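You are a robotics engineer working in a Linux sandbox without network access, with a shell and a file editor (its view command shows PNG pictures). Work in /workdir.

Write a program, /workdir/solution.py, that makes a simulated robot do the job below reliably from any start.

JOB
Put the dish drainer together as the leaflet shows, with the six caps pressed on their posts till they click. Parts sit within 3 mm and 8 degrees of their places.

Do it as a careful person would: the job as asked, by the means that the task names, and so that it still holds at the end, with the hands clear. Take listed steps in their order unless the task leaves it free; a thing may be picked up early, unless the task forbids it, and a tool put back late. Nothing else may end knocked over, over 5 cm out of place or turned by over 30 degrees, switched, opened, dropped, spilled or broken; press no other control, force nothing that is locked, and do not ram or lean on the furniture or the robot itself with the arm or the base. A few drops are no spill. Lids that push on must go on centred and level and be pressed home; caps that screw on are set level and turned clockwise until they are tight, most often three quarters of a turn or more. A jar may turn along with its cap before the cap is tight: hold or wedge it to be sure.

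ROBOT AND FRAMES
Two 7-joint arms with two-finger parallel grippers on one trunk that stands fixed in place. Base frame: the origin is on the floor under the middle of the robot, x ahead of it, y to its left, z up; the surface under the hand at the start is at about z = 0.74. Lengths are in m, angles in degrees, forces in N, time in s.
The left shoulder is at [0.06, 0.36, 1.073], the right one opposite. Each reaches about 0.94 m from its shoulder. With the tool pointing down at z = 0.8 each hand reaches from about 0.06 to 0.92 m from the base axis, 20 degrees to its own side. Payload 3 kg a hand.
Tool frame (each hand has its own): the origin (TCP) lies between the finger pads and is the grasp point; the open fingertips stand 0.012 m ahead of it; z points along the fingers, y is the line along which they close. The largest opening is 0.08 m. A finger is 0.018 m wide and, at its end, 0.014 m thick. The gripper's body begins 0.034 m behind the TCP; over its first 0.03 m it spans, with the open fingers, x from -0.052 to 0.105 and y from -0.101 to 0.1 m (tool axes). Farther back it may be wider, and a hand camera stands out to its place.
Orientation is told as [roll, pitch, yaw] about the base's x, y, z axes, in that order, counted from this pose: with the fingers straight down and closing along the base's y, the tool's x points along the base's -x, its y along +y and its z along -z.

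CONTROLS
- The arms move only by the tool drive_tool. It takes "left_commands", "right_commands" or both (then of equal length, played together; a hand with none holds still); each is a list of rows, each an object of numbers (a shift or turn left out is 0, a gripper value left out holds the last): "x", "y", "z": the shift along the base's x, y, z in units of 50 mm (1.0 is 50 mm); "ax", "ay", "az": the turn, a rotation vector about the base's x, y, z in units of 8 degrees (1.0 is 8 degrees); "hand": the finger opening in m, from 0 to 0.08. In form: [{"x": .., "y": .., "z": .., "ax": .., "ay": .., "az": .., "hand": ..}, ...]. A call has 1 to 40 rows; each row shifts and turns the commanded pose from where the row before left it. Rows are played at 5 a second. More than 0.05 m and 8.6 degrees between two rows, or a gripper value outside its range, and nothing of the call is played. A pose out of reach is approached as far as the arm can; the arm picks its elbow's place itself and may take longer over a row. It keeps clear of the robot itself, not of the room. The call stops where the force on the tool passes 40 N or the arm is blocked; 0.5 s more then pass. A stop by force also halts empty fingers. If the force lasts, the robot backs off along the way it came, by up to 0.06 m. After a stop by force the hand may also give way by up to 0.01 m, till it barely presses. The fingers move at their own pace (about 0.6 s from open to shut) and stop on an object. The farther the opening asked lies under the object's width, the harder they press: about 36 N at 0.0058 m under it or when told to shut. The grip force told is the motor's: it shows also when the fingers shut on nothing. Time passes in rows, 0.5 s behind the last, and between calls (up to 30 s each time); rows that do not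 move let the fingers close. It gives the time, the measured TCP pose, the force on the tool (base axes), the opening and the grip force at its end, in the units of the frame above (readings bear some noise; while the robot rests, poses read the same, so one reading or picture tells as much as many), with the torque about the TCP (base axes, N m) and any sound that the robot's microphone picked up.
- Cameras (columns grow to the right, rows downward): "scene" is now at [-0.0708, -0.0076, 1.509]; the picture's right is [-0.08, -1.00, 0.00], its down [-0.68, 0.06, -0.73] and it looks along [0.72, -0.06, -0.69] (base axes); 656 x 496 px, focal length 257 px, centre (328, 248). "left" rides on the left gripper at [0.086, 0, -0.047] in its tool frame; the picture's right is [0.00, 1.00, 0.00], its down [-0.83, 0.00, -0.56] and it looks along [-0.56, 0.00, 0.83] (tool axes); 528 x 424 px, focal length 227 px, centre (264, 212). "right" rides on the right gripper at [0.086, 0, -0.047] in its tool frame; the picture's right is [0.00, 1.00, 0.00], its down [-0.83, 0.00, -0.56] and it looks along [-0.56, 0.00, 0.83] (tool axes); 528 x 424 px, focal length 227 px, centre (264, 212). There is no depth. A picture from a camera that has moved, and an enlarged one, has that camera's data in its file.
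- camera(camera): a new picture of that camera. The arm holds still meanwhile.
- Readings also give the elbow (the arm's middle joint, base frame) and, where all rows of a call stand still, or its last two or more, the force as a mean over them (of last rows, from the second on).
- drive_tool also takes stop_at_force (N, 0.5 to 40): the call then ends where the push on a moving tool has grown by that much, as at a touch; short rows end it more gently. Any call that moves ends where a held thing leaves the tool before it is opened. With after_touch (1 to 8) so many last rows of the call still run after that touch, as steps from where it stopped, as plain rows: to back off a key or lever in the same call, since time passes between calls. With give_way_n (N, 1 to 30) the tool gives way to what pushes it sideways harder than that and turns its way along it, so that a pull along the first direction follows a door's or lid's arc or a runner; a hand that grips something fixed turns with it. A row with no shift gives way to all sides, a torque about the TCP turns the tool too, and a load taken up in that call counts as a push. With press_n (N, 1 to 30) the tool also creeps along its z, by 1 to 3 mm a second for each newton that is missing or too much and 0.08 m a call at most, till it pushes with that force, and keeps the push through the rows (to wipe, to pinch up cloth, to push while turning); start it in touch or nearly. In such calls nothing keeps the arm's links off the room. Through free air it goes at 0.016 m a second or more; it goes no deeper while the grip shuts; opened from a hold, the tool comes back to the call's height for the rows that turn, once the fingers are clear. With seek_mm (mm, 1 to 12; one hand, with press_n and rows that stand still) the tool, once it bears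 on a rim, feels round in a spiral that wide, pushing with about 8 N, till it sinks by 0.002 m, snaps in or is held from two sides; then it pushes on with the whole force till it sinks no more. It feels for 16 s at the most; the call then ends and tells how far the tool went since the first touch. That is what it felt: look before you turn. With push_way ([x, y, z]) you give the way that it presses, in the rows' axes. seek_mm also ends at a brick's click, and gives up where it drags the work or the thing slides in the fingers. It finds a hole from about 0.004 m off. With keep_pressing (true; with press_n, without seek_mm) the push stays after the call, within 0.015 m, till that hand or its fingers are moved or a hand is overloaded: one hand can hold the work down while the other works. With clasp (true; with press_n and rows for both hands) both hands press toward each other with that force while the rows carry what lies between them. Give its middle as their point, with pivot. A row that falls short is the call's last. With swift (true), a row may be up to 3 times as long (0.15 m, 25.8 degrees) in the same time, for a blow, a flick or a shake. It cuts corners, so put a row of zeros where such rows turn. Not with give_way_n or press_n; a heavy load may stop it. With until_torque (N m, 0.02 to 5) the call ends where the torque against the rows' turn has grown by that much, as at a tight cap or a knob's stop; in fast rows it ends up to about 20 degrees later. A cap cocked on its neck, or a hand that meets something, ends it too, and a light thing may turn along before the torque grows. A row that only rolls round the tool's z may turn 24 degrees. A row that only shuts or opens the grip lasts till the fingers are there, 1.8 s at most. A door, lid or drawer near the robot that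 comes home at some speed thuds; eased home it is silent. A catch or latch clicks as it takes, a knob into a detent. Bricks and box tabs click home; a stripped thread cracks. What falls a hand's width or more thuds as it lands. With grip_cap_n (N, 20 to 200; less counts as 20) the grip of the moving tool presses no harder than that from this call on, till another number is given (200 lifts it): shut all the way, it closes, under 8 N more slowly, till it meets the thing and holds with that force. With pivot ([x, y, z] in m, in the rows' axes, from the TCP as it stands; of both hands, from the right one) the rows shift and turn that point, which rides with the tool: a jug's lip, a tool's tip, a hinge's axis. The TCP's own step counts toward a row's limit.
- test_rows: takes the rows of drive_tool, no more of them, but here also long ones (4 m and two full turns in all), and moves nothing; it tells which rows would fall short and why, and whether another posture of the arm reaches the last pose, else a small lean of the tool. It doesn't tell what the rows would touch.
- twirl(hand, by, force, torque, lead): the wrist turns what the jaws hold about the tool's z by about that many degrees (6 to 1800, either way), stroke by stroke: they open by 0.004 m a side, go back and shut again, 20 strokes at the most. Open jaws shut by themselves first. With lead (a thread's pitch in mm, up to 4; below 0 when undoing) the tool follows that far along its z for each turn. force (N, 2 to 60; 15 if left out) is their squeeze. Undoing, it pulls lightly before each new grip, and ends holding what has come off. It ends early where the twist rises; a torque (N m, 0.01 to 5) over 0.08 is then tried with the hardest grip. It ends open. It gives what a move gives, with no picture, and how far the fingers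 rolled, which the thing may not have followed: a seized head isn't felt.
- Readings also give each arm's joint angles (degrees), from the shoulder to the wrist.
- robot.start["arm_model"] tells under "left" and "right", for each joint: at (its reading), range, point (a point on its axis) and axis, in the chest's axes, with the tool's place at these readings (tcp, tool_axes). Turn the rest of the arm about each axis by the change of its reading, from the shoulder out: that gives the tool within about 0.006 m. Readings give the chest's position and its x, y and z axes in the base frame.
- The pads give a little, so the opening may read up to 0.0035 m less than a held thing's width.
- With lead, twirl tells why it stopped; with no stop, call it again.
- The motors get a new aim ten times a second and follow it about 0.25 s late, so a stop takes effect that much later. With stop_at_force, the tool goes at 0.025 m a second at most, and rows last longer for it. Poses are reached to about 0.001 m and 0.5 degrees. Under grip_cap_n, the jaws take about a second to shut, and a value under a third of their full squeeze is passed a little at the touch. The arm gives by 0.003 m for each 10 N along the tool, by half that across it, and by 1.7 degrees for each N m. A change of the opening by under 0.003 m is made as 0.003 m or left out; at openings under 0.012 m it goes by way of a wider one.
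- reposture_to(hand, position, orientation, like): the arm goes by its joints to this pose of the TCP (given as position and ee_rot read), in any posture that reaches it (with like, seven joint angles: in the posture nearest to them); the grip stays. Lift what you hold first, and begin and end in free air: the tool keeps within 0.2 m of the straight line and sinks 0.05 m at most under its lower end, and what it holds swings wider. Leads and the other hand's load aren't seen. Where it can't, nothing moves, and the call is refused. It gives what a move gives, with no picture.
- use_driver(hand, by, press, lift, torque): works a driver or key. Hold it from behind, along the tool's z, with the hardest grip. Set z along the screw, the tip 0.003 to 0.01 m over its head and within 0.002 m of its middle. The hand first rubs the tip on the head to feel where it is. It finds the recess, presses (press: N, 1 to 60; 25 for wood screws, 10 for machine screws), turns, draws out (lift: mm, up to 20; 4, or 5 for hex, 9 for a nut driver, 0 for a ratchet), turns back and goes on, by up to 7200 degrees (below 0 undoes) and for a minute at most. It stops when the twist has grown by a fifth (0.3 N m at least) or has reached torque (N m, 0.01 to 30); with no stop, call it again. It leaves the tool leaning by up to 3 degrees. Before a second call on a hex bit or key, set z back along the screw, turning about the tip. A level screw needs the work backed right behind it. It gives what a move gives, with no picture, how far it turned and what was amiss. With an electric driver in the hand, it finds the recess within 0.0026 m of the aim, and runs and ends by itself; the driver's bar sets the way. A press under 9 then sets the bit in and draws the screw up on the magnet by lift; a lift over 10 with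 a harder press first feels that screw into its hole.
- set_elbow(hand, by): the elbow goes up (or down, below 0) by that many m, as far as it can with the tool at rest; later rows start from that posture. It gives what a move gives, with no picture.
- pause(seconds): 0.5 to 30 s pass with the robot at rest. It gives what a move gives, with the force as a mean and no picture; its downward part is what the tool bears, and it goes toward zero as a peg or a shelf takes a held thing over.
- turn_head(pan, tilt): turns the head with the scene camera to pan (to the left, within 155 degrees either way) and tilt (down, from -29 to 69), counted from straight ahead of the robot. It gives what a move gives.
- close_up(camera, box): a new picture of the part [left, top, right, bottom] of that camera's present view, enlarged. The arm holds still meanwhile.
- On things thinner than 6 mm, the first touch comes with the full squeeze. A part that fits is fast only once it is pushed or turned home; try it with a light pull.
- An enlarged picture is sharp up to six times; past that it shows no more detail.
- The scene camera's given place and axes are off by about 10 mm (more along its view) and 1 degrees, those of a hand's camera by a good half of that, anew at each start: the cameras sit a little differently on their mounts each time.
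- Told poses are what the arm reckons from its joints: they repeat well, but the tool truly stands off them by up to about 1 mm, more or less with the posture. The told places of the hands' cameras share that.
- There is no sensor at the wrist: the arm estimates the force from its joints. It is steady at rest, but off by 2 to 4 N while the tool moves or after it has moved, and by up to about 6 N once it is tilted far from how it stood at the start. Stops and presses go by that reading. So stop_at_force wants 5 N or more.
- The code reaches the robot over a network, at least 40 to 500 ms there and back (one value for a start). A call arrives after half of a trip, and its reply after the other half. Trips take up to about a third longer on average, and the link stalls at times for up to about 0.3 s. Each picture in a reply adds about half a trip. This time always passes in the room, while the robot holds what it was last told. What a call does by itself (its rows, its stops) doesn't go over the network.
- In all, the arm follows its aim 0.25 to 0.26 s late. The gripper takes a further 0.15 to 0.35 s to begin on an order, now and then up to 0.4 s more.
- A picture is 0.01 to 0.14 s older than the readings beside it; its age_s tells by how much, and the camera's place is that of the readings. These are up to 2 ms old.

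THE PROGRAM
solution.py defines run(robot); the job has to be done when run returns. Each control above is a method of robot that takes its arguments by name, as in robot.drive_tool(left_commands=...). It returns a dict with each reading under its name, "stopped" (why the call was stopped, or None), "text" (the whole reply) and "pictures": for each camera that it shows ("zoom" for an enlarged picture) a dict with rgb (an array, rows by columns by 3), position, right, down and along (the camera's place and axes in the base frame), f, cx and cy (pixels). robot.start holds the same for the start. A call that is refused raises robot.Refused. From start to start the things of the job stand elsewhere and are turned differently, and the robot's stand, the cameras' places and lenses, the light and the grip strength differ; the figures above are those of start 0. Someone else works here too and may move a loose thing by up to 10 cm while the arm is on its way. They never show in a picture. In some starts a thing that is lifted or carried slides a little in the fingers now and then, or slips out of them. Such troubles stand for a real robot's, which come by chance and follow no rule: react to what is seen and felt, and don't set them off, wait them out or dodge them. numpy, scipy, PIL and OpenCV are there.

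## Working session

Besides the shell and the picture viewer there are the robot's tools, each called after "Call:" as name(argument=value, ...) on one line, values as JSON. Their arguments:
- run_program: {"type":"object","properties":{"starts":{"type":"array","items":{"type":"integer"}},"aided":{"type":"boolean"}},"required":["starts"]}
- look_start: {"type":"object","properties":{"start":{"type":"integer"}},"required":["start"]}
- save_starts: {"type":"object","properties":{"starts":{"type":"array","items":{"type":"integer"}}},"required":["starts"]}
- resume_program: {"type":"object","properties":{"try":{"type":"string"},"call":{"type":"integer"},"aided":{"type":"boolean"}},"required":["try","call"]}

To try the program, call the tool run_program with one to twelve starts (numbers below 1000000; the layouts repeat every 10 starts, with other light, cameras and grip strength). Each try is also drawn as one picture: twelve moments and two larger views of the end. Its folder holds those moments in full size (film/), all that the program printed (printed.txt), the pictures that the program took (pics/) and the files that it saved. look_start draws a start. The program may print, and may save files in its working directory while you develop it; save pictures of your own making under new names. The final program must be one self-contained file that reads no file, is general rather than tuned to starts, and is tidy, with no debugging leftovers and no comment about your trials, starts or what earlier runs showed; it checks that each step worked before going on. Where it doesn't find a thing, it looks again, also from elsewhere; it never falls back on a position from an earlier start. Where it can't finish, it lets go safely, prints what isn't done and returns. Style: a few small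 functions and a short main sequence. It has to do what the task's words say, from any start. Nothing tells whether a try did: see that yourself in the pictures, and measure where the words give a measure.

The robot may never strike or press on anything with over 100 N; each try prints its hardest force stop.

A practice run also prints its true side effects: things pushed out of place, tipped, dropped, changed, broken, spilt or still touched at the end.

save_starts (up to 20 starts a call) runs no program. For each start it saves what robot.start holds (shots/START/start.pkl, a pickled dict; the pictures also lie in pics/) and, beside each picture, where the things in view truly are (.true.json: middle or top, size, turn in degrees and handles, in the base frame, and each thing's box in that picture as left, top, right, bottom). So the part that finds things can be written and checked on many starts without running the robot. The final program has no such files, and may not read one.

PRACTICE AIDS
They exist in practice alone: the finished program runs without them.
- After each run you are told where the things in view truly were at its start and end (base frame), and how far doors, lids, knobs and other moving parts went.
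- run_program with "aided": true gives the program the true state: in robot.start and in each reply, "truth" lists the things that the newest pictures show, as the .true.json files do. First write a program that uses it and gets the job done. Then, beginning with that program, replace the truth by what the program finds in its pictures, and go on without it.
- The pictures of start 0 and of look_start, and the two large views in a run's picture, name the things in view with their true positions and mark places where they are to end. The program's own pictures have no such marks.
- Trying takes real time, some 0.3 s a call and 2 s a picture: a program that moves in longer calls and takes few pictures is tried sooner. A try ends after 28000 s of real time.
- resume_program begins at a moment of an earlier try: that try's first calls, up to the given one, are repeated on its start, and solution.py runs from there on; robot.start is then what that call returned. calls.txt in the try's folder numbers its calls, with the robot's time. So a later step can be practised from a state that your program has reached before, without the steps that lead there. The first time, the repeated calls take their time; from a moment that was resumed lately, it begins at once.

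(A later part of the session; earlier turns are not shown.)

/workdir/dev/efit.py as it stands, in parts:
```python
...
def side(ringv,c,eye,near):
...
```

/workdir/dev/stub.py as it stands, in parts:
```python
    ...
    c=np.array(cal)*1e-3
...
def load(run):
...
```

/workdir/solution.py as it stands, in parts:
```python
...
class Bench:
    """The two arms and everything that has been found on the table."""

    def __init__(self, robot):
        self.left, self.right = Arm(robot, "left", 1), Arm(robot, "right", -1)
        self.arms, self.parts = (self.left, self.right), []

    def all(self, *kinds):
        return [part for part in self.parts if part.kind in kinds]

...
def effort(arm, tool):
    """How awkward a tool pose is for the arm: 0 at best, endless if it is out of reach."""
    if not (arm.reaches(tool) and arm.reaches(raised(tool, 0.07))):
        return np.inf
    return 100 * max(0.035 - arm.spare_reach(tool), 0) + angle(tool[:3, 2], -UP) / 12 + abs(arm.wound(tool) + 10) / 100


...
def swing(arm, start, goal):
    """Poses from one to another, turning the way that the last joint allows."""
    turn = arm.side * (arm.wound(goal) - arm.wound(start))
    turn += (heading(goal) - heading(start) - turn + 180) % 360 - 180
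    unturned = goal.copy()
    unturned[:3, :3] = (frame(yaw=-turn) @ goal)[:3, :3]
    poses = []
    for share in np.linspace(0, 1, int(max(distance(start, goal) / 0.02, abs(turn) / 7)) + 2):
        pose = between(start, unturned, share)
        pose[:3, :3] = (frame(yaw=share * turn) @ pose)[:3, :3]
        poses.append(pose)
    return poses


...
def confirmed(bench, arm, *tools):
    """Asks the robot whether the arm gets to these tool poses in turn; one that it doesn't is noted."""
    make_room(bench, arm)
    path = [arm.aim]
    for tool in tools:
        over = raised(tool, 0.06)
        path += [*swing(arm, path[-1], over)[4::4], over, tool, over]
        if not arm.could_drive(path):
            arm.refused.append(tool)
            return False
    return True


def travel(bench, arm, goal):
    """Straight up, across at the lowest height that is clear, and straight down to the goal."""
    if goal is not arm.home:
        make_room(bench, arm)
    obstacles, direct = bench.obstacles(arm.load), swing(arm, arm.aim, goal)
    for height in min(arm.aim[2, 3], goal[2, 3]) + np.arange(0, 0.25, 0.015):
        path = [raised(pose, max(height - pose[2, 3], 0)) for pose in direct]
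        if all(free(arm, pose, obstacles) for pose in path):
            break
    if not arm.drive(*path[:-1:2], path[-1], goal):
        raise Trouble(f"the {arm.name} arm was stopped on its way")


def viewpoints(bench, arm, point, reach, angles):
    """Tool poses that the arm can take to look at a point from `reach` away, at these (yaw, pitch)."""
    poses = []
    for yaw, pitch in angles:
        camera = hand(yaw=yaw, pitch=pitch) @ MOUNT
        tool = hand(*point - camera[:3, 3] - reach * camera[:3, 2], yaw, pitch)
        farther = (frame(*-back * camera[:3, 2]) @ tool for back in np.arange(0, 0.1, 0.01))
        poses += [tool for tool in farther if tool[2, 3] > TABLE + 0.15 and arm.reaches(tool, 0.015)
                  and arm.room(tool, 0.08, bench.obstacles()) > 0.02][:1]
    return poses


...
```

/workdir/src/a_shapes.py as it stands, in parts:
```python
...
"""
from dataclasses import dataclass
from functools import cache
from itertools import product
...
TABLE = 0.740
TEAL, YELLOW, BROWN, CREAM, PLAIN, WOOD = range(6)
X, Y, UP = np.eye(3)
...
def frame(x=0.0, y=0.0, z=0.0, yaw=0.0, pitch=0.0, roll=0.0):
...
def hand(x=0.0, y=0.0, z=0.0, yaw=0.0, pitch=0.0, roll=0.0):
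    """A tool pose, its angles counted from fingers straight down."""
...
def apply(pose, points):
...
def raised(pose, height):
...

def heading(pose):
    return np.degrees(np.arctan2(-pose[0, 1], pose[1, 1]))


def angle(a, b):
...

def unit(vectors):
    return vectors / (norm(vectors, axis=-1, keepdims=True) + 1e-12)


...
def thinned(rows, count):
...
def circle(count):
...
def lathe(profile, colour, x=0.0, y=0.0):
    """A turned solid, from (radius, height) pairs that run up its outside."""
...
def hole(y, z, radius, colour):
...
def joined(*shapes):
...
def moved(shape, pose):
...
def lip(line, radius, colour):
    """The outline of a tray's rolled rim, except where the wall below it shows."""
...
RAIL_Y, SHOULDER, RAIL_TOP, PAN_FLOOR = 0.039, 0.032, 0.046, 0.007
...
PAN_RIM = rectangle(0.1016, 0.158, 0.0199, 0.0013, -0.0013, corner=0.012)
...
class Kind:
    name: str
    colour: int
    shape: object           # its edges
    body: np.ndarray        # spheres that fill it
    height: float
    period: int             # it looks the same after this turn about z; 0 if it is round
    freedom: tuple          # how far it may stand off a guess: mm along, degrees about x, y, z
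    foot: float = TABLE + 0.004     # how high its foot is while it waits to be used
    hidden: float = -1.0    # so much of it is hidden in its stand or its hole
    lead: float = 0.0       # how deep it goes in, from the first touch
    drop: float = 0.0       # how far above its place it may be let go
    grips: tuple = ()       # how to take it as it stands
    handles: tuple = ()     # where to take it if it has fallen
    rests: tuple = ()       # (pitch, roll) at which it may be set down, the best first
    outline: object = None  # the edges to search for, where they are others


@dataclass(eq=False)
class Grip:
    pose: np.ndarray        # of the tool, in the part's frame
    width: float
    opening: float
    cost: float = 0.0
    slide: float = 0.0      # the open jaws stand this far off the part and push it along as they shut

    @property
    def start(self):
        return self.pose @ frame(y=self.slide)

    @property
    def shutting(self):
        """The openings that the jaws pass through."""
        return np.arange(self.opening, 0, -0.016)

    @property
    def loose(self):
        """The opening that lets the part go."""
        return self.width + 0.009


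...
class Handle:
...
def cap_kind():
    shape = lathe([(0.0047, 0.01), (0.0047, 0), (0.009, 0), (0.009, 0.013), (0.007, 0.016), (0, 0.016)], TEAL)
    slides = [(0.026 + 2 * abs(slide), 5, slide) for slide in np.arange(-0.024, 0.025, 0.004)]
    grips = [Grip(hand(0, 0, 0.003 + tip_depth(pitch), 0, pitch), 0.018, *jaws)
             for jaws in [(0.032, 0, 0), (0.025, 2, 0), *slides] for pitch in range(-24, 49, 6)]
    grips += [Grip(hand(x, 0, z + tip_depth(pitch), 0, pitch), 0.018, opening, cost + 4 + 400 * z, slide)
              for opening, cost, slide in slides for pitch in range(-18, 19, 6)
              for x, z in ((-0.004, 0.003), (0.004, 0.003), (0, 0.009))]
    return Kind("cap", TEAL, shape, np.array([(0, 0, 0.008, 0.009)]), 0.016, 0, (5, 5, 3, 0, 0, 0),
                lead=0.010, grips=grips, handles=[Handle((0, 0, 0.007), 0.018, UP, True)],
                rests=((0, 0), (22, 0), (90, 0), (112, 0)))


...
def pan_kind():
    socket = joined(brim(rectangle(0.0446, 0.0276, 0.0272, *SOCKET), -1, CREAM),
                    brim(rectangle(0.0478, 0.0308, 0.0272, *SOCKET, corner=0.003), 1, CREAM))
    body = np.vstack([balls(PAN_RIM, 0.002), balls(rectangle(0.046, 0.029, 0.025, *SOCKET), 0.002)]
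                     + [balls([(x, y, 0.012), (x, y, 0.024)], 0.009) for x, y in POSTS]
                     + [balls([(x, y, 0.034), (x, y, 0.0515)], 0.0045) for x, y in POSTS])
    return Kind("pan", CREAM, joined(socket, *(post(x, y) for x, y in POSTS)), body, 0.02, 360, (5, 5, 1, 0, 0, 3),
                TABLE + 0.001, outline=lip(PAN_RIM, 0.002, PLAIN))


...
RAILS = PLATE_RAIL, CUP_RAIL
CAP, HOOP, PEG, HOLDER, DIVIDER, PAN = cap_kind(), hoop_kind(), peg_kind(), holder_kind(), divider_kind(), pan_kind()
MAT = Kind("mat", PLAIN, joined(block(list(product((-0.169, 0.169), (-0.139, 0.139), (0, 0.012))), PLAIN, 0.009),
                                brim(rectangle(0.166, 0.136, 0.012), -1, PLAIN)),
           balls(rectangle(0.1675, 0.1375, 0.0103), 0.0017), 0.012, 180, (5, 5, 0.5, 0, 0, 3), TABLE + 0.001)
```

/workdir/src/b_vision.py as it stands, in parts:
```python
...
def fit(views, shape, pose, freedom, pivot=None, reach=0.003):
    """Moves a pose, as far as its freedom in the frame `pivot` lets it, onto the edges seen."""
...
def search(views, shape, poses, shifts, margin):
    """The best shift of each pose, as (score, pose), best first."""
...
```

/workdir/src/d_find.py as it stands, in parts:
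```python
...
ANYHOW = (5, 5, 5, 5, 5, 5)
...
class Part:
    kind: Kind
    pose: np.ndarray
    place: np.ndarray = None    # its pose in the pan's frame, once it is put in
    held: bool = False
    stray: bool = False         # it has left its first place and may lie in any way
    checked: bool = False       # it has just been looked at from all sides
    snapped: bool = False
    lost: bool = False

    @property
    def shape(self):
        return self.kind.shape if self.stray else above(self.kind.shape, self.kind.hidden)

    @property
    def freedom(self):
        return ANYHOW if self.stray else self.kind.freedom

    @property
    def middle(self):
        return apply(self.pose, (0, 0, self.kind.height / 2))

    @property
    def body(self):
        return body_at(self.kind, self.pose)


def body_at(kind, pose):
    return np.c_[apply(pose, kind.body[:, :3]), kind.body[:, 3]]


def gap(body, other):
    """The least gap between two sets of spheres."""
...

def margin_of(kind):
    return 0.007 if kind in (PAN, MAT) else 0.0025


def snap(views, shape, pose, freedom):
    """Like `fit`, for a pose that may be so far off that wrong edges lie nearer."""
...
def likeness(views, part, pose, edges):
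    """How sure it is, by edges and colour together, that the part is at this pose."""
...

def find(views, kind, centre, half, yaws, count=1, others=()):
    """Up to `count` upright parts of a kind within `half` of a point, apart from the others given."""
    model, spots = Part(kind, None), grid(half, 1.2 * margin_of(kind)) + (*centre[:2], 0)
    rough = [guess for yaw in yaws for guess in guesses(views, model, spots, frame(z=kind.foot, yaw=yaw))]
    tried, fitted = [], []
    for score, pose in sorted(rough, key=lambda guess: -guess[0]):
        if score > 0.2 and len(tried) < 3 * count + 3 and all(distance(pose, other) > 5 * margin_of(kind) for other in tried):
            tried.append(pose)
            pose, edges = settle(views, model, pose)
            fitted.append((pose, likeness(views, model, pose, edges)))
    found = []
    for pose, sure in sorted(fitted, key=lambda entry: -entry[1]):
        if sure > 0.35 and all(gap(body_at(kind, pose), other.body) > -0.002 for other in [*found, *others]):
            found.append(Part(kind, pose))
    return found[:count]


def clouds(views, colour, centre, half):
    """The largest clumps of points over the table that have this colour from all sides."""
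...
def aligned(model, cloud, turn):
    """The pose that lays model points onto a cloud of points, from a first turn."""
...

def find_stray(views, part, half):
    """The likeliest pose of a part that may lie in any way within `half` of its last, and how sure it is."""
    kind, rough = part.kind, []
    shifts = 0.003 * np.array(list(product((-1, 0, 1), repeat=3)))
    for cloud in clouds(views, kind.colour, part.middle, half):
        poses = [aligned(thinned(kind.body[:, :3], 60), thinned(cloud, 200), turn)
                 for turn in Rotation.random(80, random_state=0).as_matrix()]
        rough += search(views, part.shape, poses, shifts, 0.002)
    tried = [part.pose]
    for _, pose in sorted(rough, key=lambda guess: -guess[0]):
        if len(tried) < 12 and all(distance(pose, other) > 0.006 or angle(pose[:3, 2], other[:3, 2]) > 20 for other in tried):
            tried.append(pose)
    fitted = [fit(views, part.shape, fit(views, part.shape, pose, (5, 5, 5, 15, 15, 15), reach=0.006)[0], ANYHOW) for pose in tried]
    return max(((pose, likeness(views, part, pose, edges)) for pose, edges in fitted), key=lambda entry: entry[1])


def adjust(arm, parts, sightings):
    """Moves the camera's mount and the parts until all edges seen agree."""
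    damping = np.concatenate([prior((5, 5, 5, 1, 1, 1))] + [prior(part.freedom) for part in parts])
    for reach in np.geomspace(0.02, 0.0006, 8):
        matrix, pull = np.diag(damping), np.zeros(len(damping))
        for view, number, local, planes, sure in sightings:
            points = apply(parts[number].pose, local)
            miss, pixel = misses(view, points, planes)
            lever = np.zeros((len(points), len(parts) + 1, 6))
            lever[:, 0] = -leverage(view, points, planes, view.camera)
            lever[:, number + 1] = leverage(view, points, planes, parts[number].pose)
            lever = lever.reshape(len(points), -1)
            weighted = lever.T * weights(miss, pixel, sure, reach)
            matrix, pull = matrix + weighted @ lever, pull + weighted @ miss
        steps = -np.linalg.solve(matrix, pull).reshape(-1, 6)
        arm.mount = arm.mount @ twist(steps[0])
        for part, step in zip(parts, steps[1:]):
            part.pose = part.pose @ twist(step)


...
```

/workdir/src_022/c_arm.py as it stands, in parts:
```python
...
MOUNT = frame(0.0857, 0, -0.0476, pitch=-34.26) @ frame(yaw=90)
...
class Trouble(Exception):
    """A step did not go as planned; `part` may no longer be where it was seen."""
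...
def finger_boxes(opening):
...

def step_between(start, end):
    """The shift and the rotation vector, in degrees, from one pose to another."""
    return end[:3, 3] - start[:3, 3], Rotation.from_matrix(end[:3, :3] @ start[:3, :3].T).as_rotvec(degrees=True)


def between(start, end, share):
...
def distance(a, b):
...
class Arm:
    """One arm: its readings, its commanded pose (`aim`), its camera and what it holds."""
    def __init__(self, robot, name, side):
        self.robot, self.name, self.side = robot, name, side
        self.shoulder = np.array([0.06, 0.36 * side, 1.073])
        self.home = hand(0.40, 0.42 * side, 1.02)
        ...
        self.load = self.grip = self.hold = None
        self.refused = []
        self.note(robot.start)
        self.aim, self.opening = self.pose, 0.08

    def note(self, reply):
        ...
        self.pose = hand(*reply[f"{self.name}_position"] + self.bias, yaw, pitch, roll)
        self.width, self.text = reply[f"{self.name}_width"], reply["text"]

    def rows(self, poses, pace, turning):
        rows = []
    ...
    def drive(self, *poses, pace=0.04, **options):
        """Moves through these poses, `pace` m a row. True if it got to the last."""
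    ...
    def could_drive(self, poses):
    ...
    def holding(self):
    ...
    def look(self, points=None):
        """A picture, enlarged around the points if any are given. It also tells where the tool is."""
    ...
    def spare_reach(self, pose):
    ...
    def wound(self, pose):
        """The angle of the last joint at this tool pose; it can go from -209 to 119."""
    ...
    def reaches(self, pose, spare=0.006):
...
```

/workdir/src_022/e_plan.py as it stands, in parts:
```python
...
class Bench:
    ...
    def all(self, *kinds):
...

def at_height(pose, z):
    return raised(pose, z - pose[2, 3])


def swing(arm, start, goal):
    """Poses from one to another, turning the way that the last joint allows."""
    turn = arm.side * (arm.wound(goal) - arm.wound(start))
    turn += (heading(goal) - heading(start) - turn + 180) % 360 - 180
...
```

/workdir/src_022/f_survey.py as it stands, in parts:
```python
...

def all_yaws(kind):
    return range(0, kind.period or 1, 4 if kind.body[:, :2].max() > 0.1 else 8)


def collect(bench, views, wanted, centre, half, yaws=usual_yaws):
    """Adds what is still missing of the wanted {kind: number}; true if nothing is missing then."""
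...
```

```bash
cd /workdir; python3 - <<'E'
import re
def sub(f,a,b,n=1):
    s=open(f).read(); assert s.count(a)>=1,(f,a); open(f,'w').write(s.replace(a,b) if n==0 else s.replace(a,b,n))
A='src/a_shapes.py'
sub(A,'from dataclasses import dataclass\n','from dataclasses import dataclass, replace\n')
sub(A,'''def unit(vectors):''','''def tilt(pose):
    return angle(pose[:3, 2], UP)


def bearing(vector):
    return np.degrees(np.arctan2(vector[1], vector[0]))


def unit(vectors):''')
sub(A,'''def heading(pose):
    return np.degrees(np.arctan2(-pose[0, 1], pose[1, 1]))
''','''def at_height(pose, z):
    return raised(pose, z - pose[2, 3])


def heading(pose):
    return bearing((pose[1, 1], -pose[0, 1]))
''')
sub(A,'''    outline: object = None  # the edges to search for, where they are others
''','''    outline: object = None  # the edges to search for, where they are others
    margin: float = 0.0025  # how far to both sides of an edge a search looks
''')
sub(A,'''push it along as they shut
''','''push it along as they shut
    fallen: bool = False    # it was made for a part that lies, and fits only that part's present pose
''')
sub(A,"TABLE + 0.001, outline=lip(PAN_RIM, 0.002, PLAIN))","TABLE + 0.001, outline=lip(PAN_RIM, 0.002, PLAIN), margin=0.007)")
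sub(A,"(5, 5, 0.5, 0, 0, 3), TABLE + 0.001)","(5, 5, 0.5, 0, 0, 3),\n           TABLE + 0.001, margin=0.007)")
sub(A,"handles=[Handle((0, 0, 0.007), 0.018, UP, True)],","handles=[Handle((0, 0, z), 0.018, UP, True) for z in (0.008, 0.012, 0.016)],")
D='src/d_find.py'
sub(D,'''def margin_of(kind):
    return 0.007 if kind in (PAN, MAT) else 0.0025


''','')
s=open(D).read(); s=re.sub(r'margin_of\(([a-z.]+)\)',r'\1.margin',s); open(D,'w').write(s)
sub(D,'''    snapped: bool = False
    lost: bool = False
''','''    missing: bool = False       # it has to be looked for
    snapped: bool = False
''')
s=open(D).read(); i=s.index('def find_stray'); j=s.index('def adjust')
s=s[:i]+'''def tumbled(views, part, half):
    """Rough poses for a part that may lie in any way within `half` of its last."""
    kind, rough, distinct = part.kind, [], []
    shifts = 0.003 * np.array(list(product((-1, 0, 1), repeat=3)))
    for cloud in clouds(views, kind.colour, part.middle, half):
        poses = [aligned(thinned(kind.body[:, :3], 60), thinned(cloud, 200), turn)
                 for turn in Rotation.random(80, random_state=0).as_matrix()]
        rough += search(views, kind.shape, poses, shifts, 0.002)
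    for _, pose in sorted(rough, key=lambda guess: -guess[0]):
        if all(distance(pose, other) > 0.006 or angle(pose[:3, 2], other[:3, 2]) > 20 for other in distinct):
            distinct.append(pose)
    return distinct[:10]


def rolled(kind, pose):
    """A long part turned about its length, so that it lies on its foot or on a side."""
    length = pose[:3, 1]
    level = frame(*apply(pose, (0, 0, kind.height / 2)), heading(pose), 0, 90 - angle(length, UP))
    return [level @ frame(pitch=pitch) @ frame(z=-kind.height / 2) for pitch in (0, 90, -90)]


def find_stray(views, part, half):
    """The likeliest pose of a part that may lie in any way within `half` of its last, and how sure it is."""
    kind, found = part.kind, []
    poses = [part.pose, *tumbled(views, part, half)]
    if kind in RAILS:
        poses = [other for pose in poses[:4] for other in rolled(kind, pose)]
    poses += [other.pose for other in find(views, kind, part.middle, half, all_yaws(kind), 2)]
    for pose in poses:
        pose, edges = fit(views, kind.shape, fit(views, kind.shape, pose, (5, 5, 5, 15, 15, 15), reach=0.006)[0], ANYHOW)
        favour = 1.0 if tilt(pose) > 25 else 1.25 if kind in RAILS else 1.05
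        found.append((pose, favour * likeness(views, part, pose, edges)))
    return max(found, key=lambda entry: entry[1])


'''+s[j:]
s=s.replace('''def find(views, kind''','''def all_yaws(kind):
    return range(0, kind.period or 1, 4 if kind.body[:, :2].max() > 0.1 else 8)


def find(views, kind''',1)
open(D,'w').write(s)
F='src/f_survey.py'
sub(F,'''def all_yaws(kind):
    return range(0, kind.period or 1, 4 if kind.body[:, :2].max() > 0.1 else 8)


''','')
sub('src/e_plan.py','''def at_height(pose, z):
    return raised(pose, z - pose[2, 3])


''','')
E
grep -H relocate runs/02[12]*/log.txt | cut -c1-200
```

```text
runs/021_start23/log.txt:  relocate [29, 30, 31] [645.91 284.24 827.     0.05   0.     0.5 ] [array([622.97, 363.13, 744.3 ,  -0.  ,  -0.  ,   0.6 ])]
runs/021_start23/log.txt:  relocate [58, 59, 60] [726.08 177.24 786.65   0.19  -0.13  -0.39] []
runs/021_start23/log.txt:    relocate(bench, part)
runs/021_start23/log.txt:  File "solution.py", line 1289, in relocate
runs/022_start31/log.txt:  relocate [32, 33, 34] [680.99 216.02 745.83  -0.    -0.     0.24] [array([630.02, 220.27, 745.6 ,  -0.  ,  -0.  ,  -0.02])]
runs/022_start32/log.txt:  relocate [33, 34, 35] [700.79 328.49 744.82  -0.06   0.    -0.5 ] [array([642.16, 318.37, 745.18,   0.  ,  -0.  ,   2.35])]
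runs/022_start32/log.txt:  relocate [50, 51, 52] [575.96  27.48 772.59   0.     0.     0.22] [array([591.35,  22.51, 745.42,  -0.  ,   0.  ,   0.3 ])]
runs/022_start32/log.txt:  relocate [54, 55, 56] [ 591.35   22.51  745.42    0.     -0.   -179.7 ] [array([589.79,  36.11, 743.9 ,  -0.  ,   0.  ,   0.15])]
runs/022_start32/log.txt:  relocate [58, 59, 60] [589.79  36.11 743.9   -0.     0.     0.15] [array([590.18,  33.16, 743.51,  -0.  ,   0.  ,   0.23])]
runs/022_start37/log.txt:  relocate [45, 46, 47] [577.4   76.51 774.19   0.    -0.     0.53] [array([594.1 ,  89.97, 747.03,   0.  ,   0.  ,   0.59])]
runs/022_start37/log.txt:  relocate [49, 50, 51] [594.1   89.97 747.03   0.     0.     0.59] [array([592.45,  59.84, 745.8 ,   0.  ,   0.  ,   0.45])]
runs/022_start37/log.txt:  relocate [53, 54, 55] [ 592.45   59.84  745.8    -0.     -0.   -179.55] [array([592.13,  65.89, 747.04,   0.  ,   0.  ,   0.6 ])]
runs/022_start38/log.txt:  relocate [58, 59, 60] [ 825.65 -145.08  743.94   -0.      0.     90.  ] [array([ 873.82, -192.95,  744.5 ,   -0.  ,   -0.  ,   -0.  ])]
runs/022_start39/log.txt:  relocate [33, 34, 35] [662.26 207.54 828.38  -0.22   0.2   -1.83] [array([668.17, 266.55, 747.92,  -0.  ,  -0.  ,  -0.63])]
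runs/022_start39/log.txt:  relocate [118, 119, 120] [ 848.75 -319.21  824.61    0.4    -0.2   -64.78] []
runs/022_start39/log.txt:    relocate(bench, part)
runs/022_start39/log.txt:  File "solution.py", line 1294, in relocate
```

```bash
cd /workdir; timeout 550 python3 dev/t17.py 021_start23:29,30,31:plate 021_start23:58,59,60:cap 022_start31:32,33,34:plate 022_start32:33,34,35:plate 022_start32:50,51,52:cup 022_start37:45,46,47:cup 022_start38:58,59,60:cap 022_start39:33,34,35:plate 022_start39:118,119,120:hoop
```

```text
[9705] 021_start23:29,30,31:plate [623.56 363.2  744.32  -0.14  -3.51   0.5 ] 0.88 5.6
[280] 021_start23:58,59,60:cap [726.62 177.74 787.73   2.18  -2.27 -88.12] 0.72 1.7
[11361, 2576, 118, 44] 022_start31:32,33,34:plate [630.29 220.25 745.83   0.18   1.53 179.92] 1.15 6.5
[9476] 022_start32:33,34,35:plate [643.45 318.51 744.24   0.02  -4.72   2.35] 1.04 6.8
[15273] 022_start32:50,51,52:cup [576.06  28.21 772.06   0.15  -0.06   0.3 ] 0.91 4.8
[16556] 022_start37:45,46,47:cup [577.84  76.68 773.54   0.12  -0.05   0.68] 0.95 4.9
[449] 022_start38:58,59,60:cap [ 874.28 -193.13  744.62    0.91    2.7  -177.39] 0.69 1.4
[13209, 11631, 89, 30] 022_start39:33,34,35:plate [667.13 266.21 750.19  -2.74  -1.41  -2.18] 0.97 11.4
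[1319] 022_start39:118,119,120:hoop [ 865.14 -357.78  749.11   85.88    0.77   97.  ] 0.8 2.8
```

View /workdir/pics/t.png

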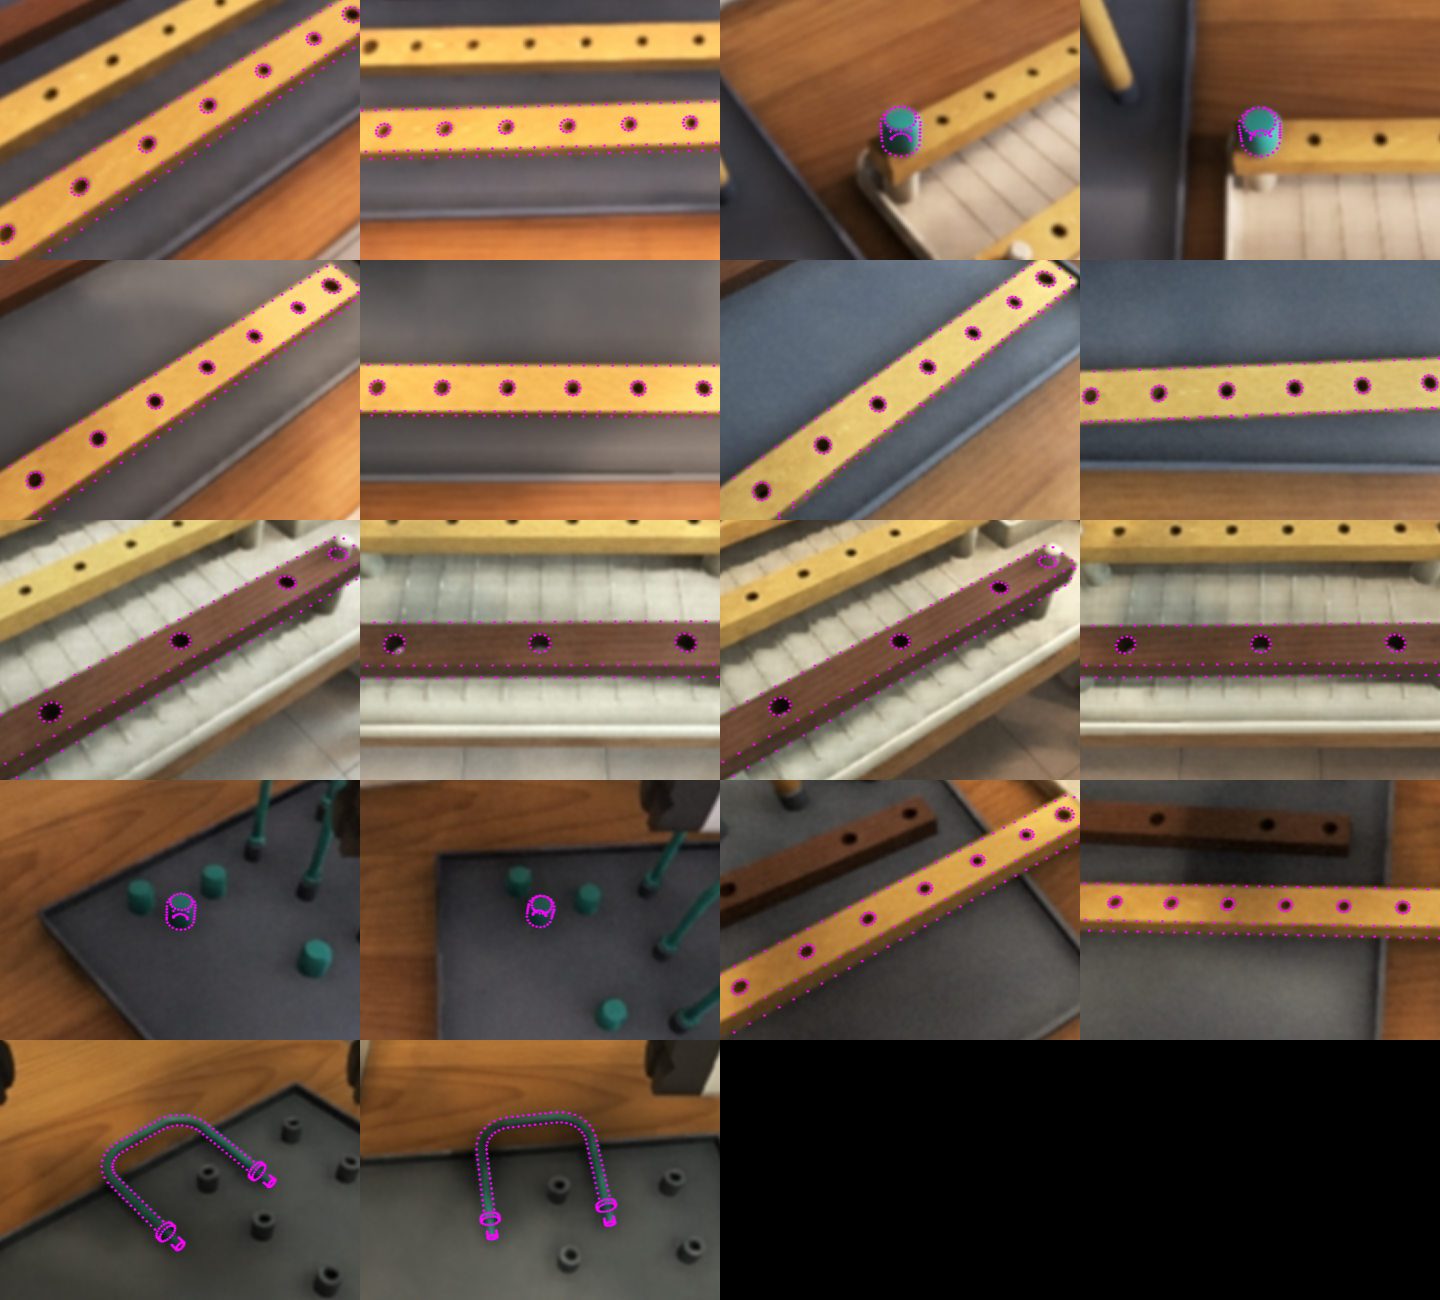

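```bash
cd /workdir; python3 - <<'E'
def sub(f,a,b):
    s=open(f).read(); assert s.count(a)==1,(f,a); open(f,'w').write(s.replace(a,b))
sub('src/a_shapes.py',"""    shape = lathe([(0.0047, 0.01), (0.0047, 0), (0.009, 0), (0.009, 0.013), (0.007, 0.016), (0, 0.016)], TEAL)
""","""    shape = joined(lathe([(0, 0), (0.009, 0), (0.009, 0.013), (0.007, 0.016), (0, 0.016)], TEAL),
                   moved(hole(0, 0, 0.0047, TEAL), frame(roll=180)))
""")
C='src/c_arm.py'
sub(C,'''def step_between(''','''def fingertips(tool, opening):
    """The height of the fingers' lowest corner."""
    boxes = finger_boxes(opening)
    return tool[2, 3] + np.minimum(*(boxes.transpose(1, 0, 2) * tool[2, :3])).sum(1).min()


def step_between(''')
sub(C,'''        self.refused = []
''','''        self.refused, self.jams, self.snapped = [], 0, False
''')
sub(C,'''        self.width, self.text = reply[f"{self.name}_width"], reply["text"]
''','''        self.width, self.text = reply[f"{self.name}_width"], reply["text"]
        self.snapped |= "snap" in reply["text"] or "click" in reply["text"]
''')
E
cat > src/e_plan.py <<'E'


# ---------------------------------------------------------------- planning moves

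class Bench:
    """The two arms and everything that has been found on the table."""

    def __init__(self, robot):
        self.left, self.right = Arm(robot, "left", 1), Arm(robot, "right", -1)
        self.arms, self.parts = (self.left, self.right), []
        self.fixed = np.zeros((1, 4))       # spheres for the parts' stands and the leaflet
        self.front = None                   # x of the table's front edge

    def all(self, *kinds):
        return [part for part in self.parts if part.kind in kinds]

    def loose(self, *kinds):
        return [part for part in self.all(*kinds) if part.place is None]

    def mounted(self):
        return [part for part in self.parts if part.place is not None]

    def others(self, part):
        return [other for other in self.parts if other is not part and other.kind not in (MAT, PAN)]

    def obstacles(self, without=None):
        return np.vstack([self.fixed] + [part.body for part in self.parts if part is not without])

    @property
    def busy(self):
        """The arm that holds something, if any does."""
        return next((arm for arm in self.arms if arm.load), None)

    @property
    def pan(self):
        return self.all(PAN)[0]

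    def set_pan(self, pose):
        shift = pose @ inv(self.pan.pose)
        for part in [self.pan, *self.mounted()]:
            part.pose = shift @ part.pose

    def floor(self, point):
        """The height of the pan's floor, the mat or the table under a point."""
        trays = [PAN_FLOOR if tray.kind is PAN else 0.004 for tray in self.all(PAN, MAT) if tray.spans(point)]
        return TABLE + 0.001 + max(trays, default=0.0)


@dataclass(eq=False)
class Goal:
    """Where a part may be let go: in its place, or, at a cost, on a free spot."""
    pose: np.ndarray
    drop: float
    cost: float = 0.0
    floor: float = TABLE


@dataclass(eq=False)
class Way:
    """How a hand takes a part or lets it go."""
    cost: float
    arm: Arm
    tool: np.ndarray
    turn: np.ndarray        # a turn about its own z that leaves the part looking the same
    drop: float = 0.0       # it is let go so far above its goal
    goal: Goal = None


@dataclass(eq=False)
class Move:
    cost: float
    part: Part
    grip: Grip
    take: Way
    put: Way


@cache
def turns(period):
    return [frame(yaw=yaw) for yaw in range(0, 360, period or 15)]


def effort(arm, tool):
    """How awkward a tool pose is for the arm: 0 at best, endless if it is out of reach."""
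    lean, spare = angle(tool[:3, 2], -UP), 0.003 if arm.load else 0.006
    if lean > 70 or not (arm.reaches(tool, spare) and arm.reaches(raised(tool, 0.07), spare)):
        return np.inf
    return 100 * max(0.035 - arm.spare_reach(tool), 0) + lean / 12 + abs(arm.wound(tool) + 10) / 100


def backed(tool, grip):
    """Where the hand goes before it rises from a part that it has let go."""
    return tool @ frame(z=-0.03 * grip.fallen)


def crowding(arm, tool, openings, obstacles, start=None):
    """How tight it is to move the jaws at a tool pose and to pass over it: 0 at best, endless if blocked."""
    start, room = tool if start is None else start, 0.008
    rising = (raised(start, height) for height in (0.0, 0.012, 0.025, 0.045, 0.07))
    for pose, opening in [*product([tool], openings), *product(rising, openings[:1])]:
        room = min(room, arm.room(pose, opening, obstacles))
        if room < -0.001:
            return np.inf
    return 1000 * (0.008 - room) + 8000 * max(0.0015 - room, 0)


def cheapest(ways, tightness, limit):
    """The way that costs least with its effort and tightness added, if that is less than `limit`."""
    best = None
    for way in ways:
        way.cost += effort(way.arm, way.tool) if way.cost < limit else 0
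    for way in sorted(ways, key=lambda way: way.cost):
        if way.cost < limit:
            way.cost += tightness(way.tool)
            if way.cost < limit:
                limit, best = way.cost, way
    return best


def way_to_take(arm, part, grip, obstacles, limit=np.inf):
    ways = [Way(0.0, arm, part.pose @ turn @ grip.start, turn) for turn in turns(360 if grip.fallen else part.kind.period)]
    return cheapest(ways, lambda tool: crowding(arm, tool, grip.shutting, obstacles), limit)


def way_to_put(arm, kind, grip, grasp, goals, obstacles, limit=np.inf):
    """The best way to let a part go at one of the goals, with the tool at `grasp` on the part."""
    best = None
    for goal in (goal for goal in goals if goal.cost < limit):
        ways = [Way(goal.cost + 100 * drop, arm, raised(goal.pose @ turn @ grasp, drop), turn, drop, goal)
                for turn, drop in product(turns(kind.period), np.linspace(0, goal.drop, 4 if goal.drop else 1))]
        best = cheapest([way for way in ways if fingertips(way.tool, grip.loose) > goal.floor],
                        lambda tool: crowding(arm, tool, [grip.loose], obstacles, backed(tool, grip)), limit) or best
        limit = best.cost if best else limit
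    return best


def closings(handle, pose):
    """The nearly level directions along which the jaws can close on a handle."""
    axis = pose[:3, :3] @ handle.axis
    if not handle.rod:
        return [axis, -axis] if abs(axis[2]) < 0.5 else []
    if abs(axis[2]) < 0.97:
        return unit(np.cross([axis, -axis], UP))
    return unit(np.cross(axis, circle(12)))


def grips_for(bench, part):
    """The usual grips for a part that stands; for one that lies, grips from above on its handles."""
    if tilt(part.pose) < (12 if part.kind is CAP else 30):
        return sorted(part.kind.grips, key=lambda grip: grip.cost)
    grips = []
    for rank, handle in enumerate(part.kind.handles):
        centre, opening = apply(part.pose, handle.centre), handle.width + 0.014
        for closing, pitch in product(closings(handle, part.pose), range(-24, 49, 6)):
            level, down = frame(*centre), unit(closing * closing[2] - UP)
            level[:3, :3] = np.column_stack([np.cross(closing, down), closing, down])
            tool = level @ frame(pitch=pitch)
            lift = max(bench.floor(centre) + 0.0003 - fingertips(tool, opening), 0)
            if lift < 0.0135 and crowding(bench.left, raised(tool, lift), [opening], part.body) < np.inf:
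                grips.append(Grip(inv(part.pose) @ raised(tool, lift), handle.width, opening, rank / 2 + 300 * lift, fallen=True))
    return sorted(grips, key=lambda grip: grip.cost)


def free_spots(bench, part):
    """A few roomy spots on the table between the mats' outer edges, the ones near the pan first."""
    pan, spots = bench.pan, []
    right, left = sorted(mat.middle[1] for mat in bench.all(MAT))
    flat = np.array(list(product(bench.front + np.arange(0.07, 0.36, 0.015), np.arange(right - 0.09, left + 0.09, 0.015), [TABLE])))
    room = cKDTree(bench.obstacles(part)[:, :2]).query(flat[:, :2])[0]
    merit = np.minimum(room, 0.09) - 0.15 * norm(flat - pan.middle, axis=1)
    for spot in flat[np.argsort(-merit)]:
        if len(spots) < 5 and not pan.spans(spot) and all(norm(spot - other) > 0.09 for other in spots):
            spots.append(spot)
    return spots


def rests_for(bench, part):
    """Goals at which a part may be set down for a new grip, its top turned toward the nearer arm."""
    kind, obstacles, goals = part.kind, bench.obstacles(part), []
    for (rank, (pitch, roll)), (far, spot) in product(enumerate(kind.rests), enumerate(free_spots(bench, part))):
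        arm, attitude, floor = bench.arms[int(spot[1] < 0)], frame(pitch=pitch, roll=roll), bench.floor(spot)
        if pitch or roll:
            attitude = frame(yaw=bearing(arm.shoulder - spot) + 45 * arm.side - bearing(attitude[:3, 2])) @ attitude
        body = body_at(kind, attitude)
        pose = frame(*spot[:2] - body[:, :2].mean(0), floor + 0.002 - (body[:, 2] - body[:, 3]).min()) @ attitude
        if gap(body_at(kind, pose), obstacles) > 0.008:
            cost = 12 + 15 * rank + far + 60 * (kind.hidden > 0)
            goals.append(Goal(pose, 0.06 if kind in RAILS and rank else 0.009, cost, floor))
    return goals


def plan(bench, part, goals, obstacles, limit=np.inf):
    """The best move, if one costs less than `limit`, that takes a part to one of the goals."""
    best = None
    for grip, arm in product(grips_for(bench, part), bench.arms):
        if grip.cost < limit and norm(part.middle - arm.shoulder) < 0.98:
            take = way_to_take(arm, part, grip, obstacles, limit - grip.cost)
            put = take and way_to_put(arm, part.kind, grip, grip.pose, goals, obstacles, limit - grip.cost - take.cost)
            if put:
                limit = grip.cost + take.cost + put.cost
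                best = Move(limit, part, grip, take, put)
    return best


def easiest(bench, parts, goal):
    """The easiest move that brings one of these parts to a goal or nearer to it, as the robot confirms."""
    for _ in range(12):
        best = None
        for part in parts:
            goals = [goal] + (rests_for(bench, part) if part.stray or part.kind.hidden < 0 else [])
            best = plan(bench, part, goals, bench.obstacles(part), best.cost if best else np.inf) or best
        if best is None or confirmed(bench, best.take.arm, best.take.tool, best.put.tool):
            return best
    return None


def swing(arm, start, goal):
    """Poses from one to another, turning the way that the last joint allows."""
    turn = arm.side * (arm.wound(goal) - arm.wound(start))
    turn += (heading(goal) - heading(start) - turn + 180) % 360 - 180
    unturned = goal.copy()
    unturned[:3, :3] = (frame(yaw=-turn) @ goal)[:3, :3]
    leaning = norm(step_between(start, unturned)[1])
    poses = []
    for share in np.linspace(0, 1, int(max(distance(start, goal) / 0.02, abs(turn) / 7, leaning / 7)) + 2):
        pose = between(start, unturned, share)
        pose[:3, :3] = (frame(yaw=share * turn) @ pose)[:3, :3]
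        poses.append(pose)
    return poses


def free(arm, tool, obstacles):
    if arm.load:
        body = body_at(arm.load.kind, tool @ arm.hold)
        if gap(body, obstacles) < 0.012 or body[:, 2].min() < TABLE + 0.025:
            return False
    return arm.room(tool, max(arm.opening, arm.width), obstacles) > 0.012


def make_room(bench, arm):
    other = bench.arms[arm is bench.left]
    if distance(other.aim, other.home) > 0.02:
        travel(bench, other, other.home)


def confirmed(bench, arm, *tools):
    """Asks the robot whether the arm gets to these tool poses in turn; one that it doesn't is noted."""
    make_room(bench, arm)
    path = [arm.aim]
    for tool in tools:
        over = raised(tool, 0.06)
        path += [*swing(arm, path[-1], over)[4::4], over, tool, over]
        if not arm.could_drive(path):
            arm.refused.append(tool)
            return False
    return True


def travel(bench, arm, goal):
    """Straight up, across at the lowest height that is clear, and straight down to the goal."""
    if goal is not arm.home:
        make_room(bench, arm)
    obstacles, direct = bench.obstacles(arm.load), swing(arm, arm.aim, goal)
    for height in min(arm.aim[2, 3], goal[2, 3]) + np.arange(0, 0.25, 0.015):
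        path = [raised(pose, max(height - pose[2, 3], 0)) for pose in direct]
        if all(free(arm, pose, obstacles) for pose in path):
            break
    if not arm.drive(*path[:-1:2], path[-1], goal):
        if not arm.load or arm.holding():
            arm.refused.append(goal)
        raise Trouble(f"the {arm.name} arm did not get where it was sent")


def viewpoints(bench, arm, point, reach, angles):
    """Tool poses that the arm can take to look at a point from `reach` away, at these (yaw, pitch)."""
    poses = []
    for yaw, pitch in angles:
        camera = hand(yaw=yaw, pitch=pitch) @ MOUNT
        tool = hand(*point - camera[:3, 3] - reach * camera[:3, 2], yaw, pitch)
        farther = (frame(*-back * camera[:3, 2]) @ tool for back in np.arange(0, 0.2, 0.01))
        poses += [tool for tool in farther if tool[2, 3] > TABLE + 0.15 and arm.reaches(tool, 0.015)
                  and arm.room(tool, 0.08, bench.obstacles()) > 0.02][:1]
    return poses


def tour(bench, arm, point, reach, angles, around=None, count=None):
    """Up to `count` pictures of a point from several sides, enlarged `around` some points if given."""
    views, arm.opening = [], 0.08
    for tool in viewpoints(bench, arm, np.asarray(point), reach, angles)[:count]:
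        travel(bench, arm, tool)
        views.append(arm.look(around))
    if not views:
        raise Trouble(f"the {arm.name} arm finds no place to look from")
    return views
E
python3 - <<'E'
def sub(f,a,b):
    s=open(f).read(); assert s.count(a)==1,(f,a); open(f,'w').write(s.replace(a,b))
sub('/workdir/src/d_find.py','''        return body_at(self.kind, self.pose)

''','''        return body_at(self.kind, self.pose)

    def spans(self, point):
        """Whether a point lies over this tray."""
        return (abs(apply(inv(self.pose), point)[:2]) < self.kind.body[:, :2].max(0)).all()

''')
E
grep -h -i -A3 "heard\|sound" runs/022_start30/calls.txt | head; sed -n 1,12p runs/022_start30/calls.txt | cut -c1-200
```

```text
1 1.8 s drive_tool
2 3.7 s drive_tool
3 6.2 s drive_tool
4 6.3 s camera
5 12.8 s drive_tool
6 12.9 s camera
7 15.3 s drive_tool
8 15.4 s camera
9 18.2 s drive_tool
10 18.3 s camera
11 21.1 s drive_tool
12 21.4 s camera
```

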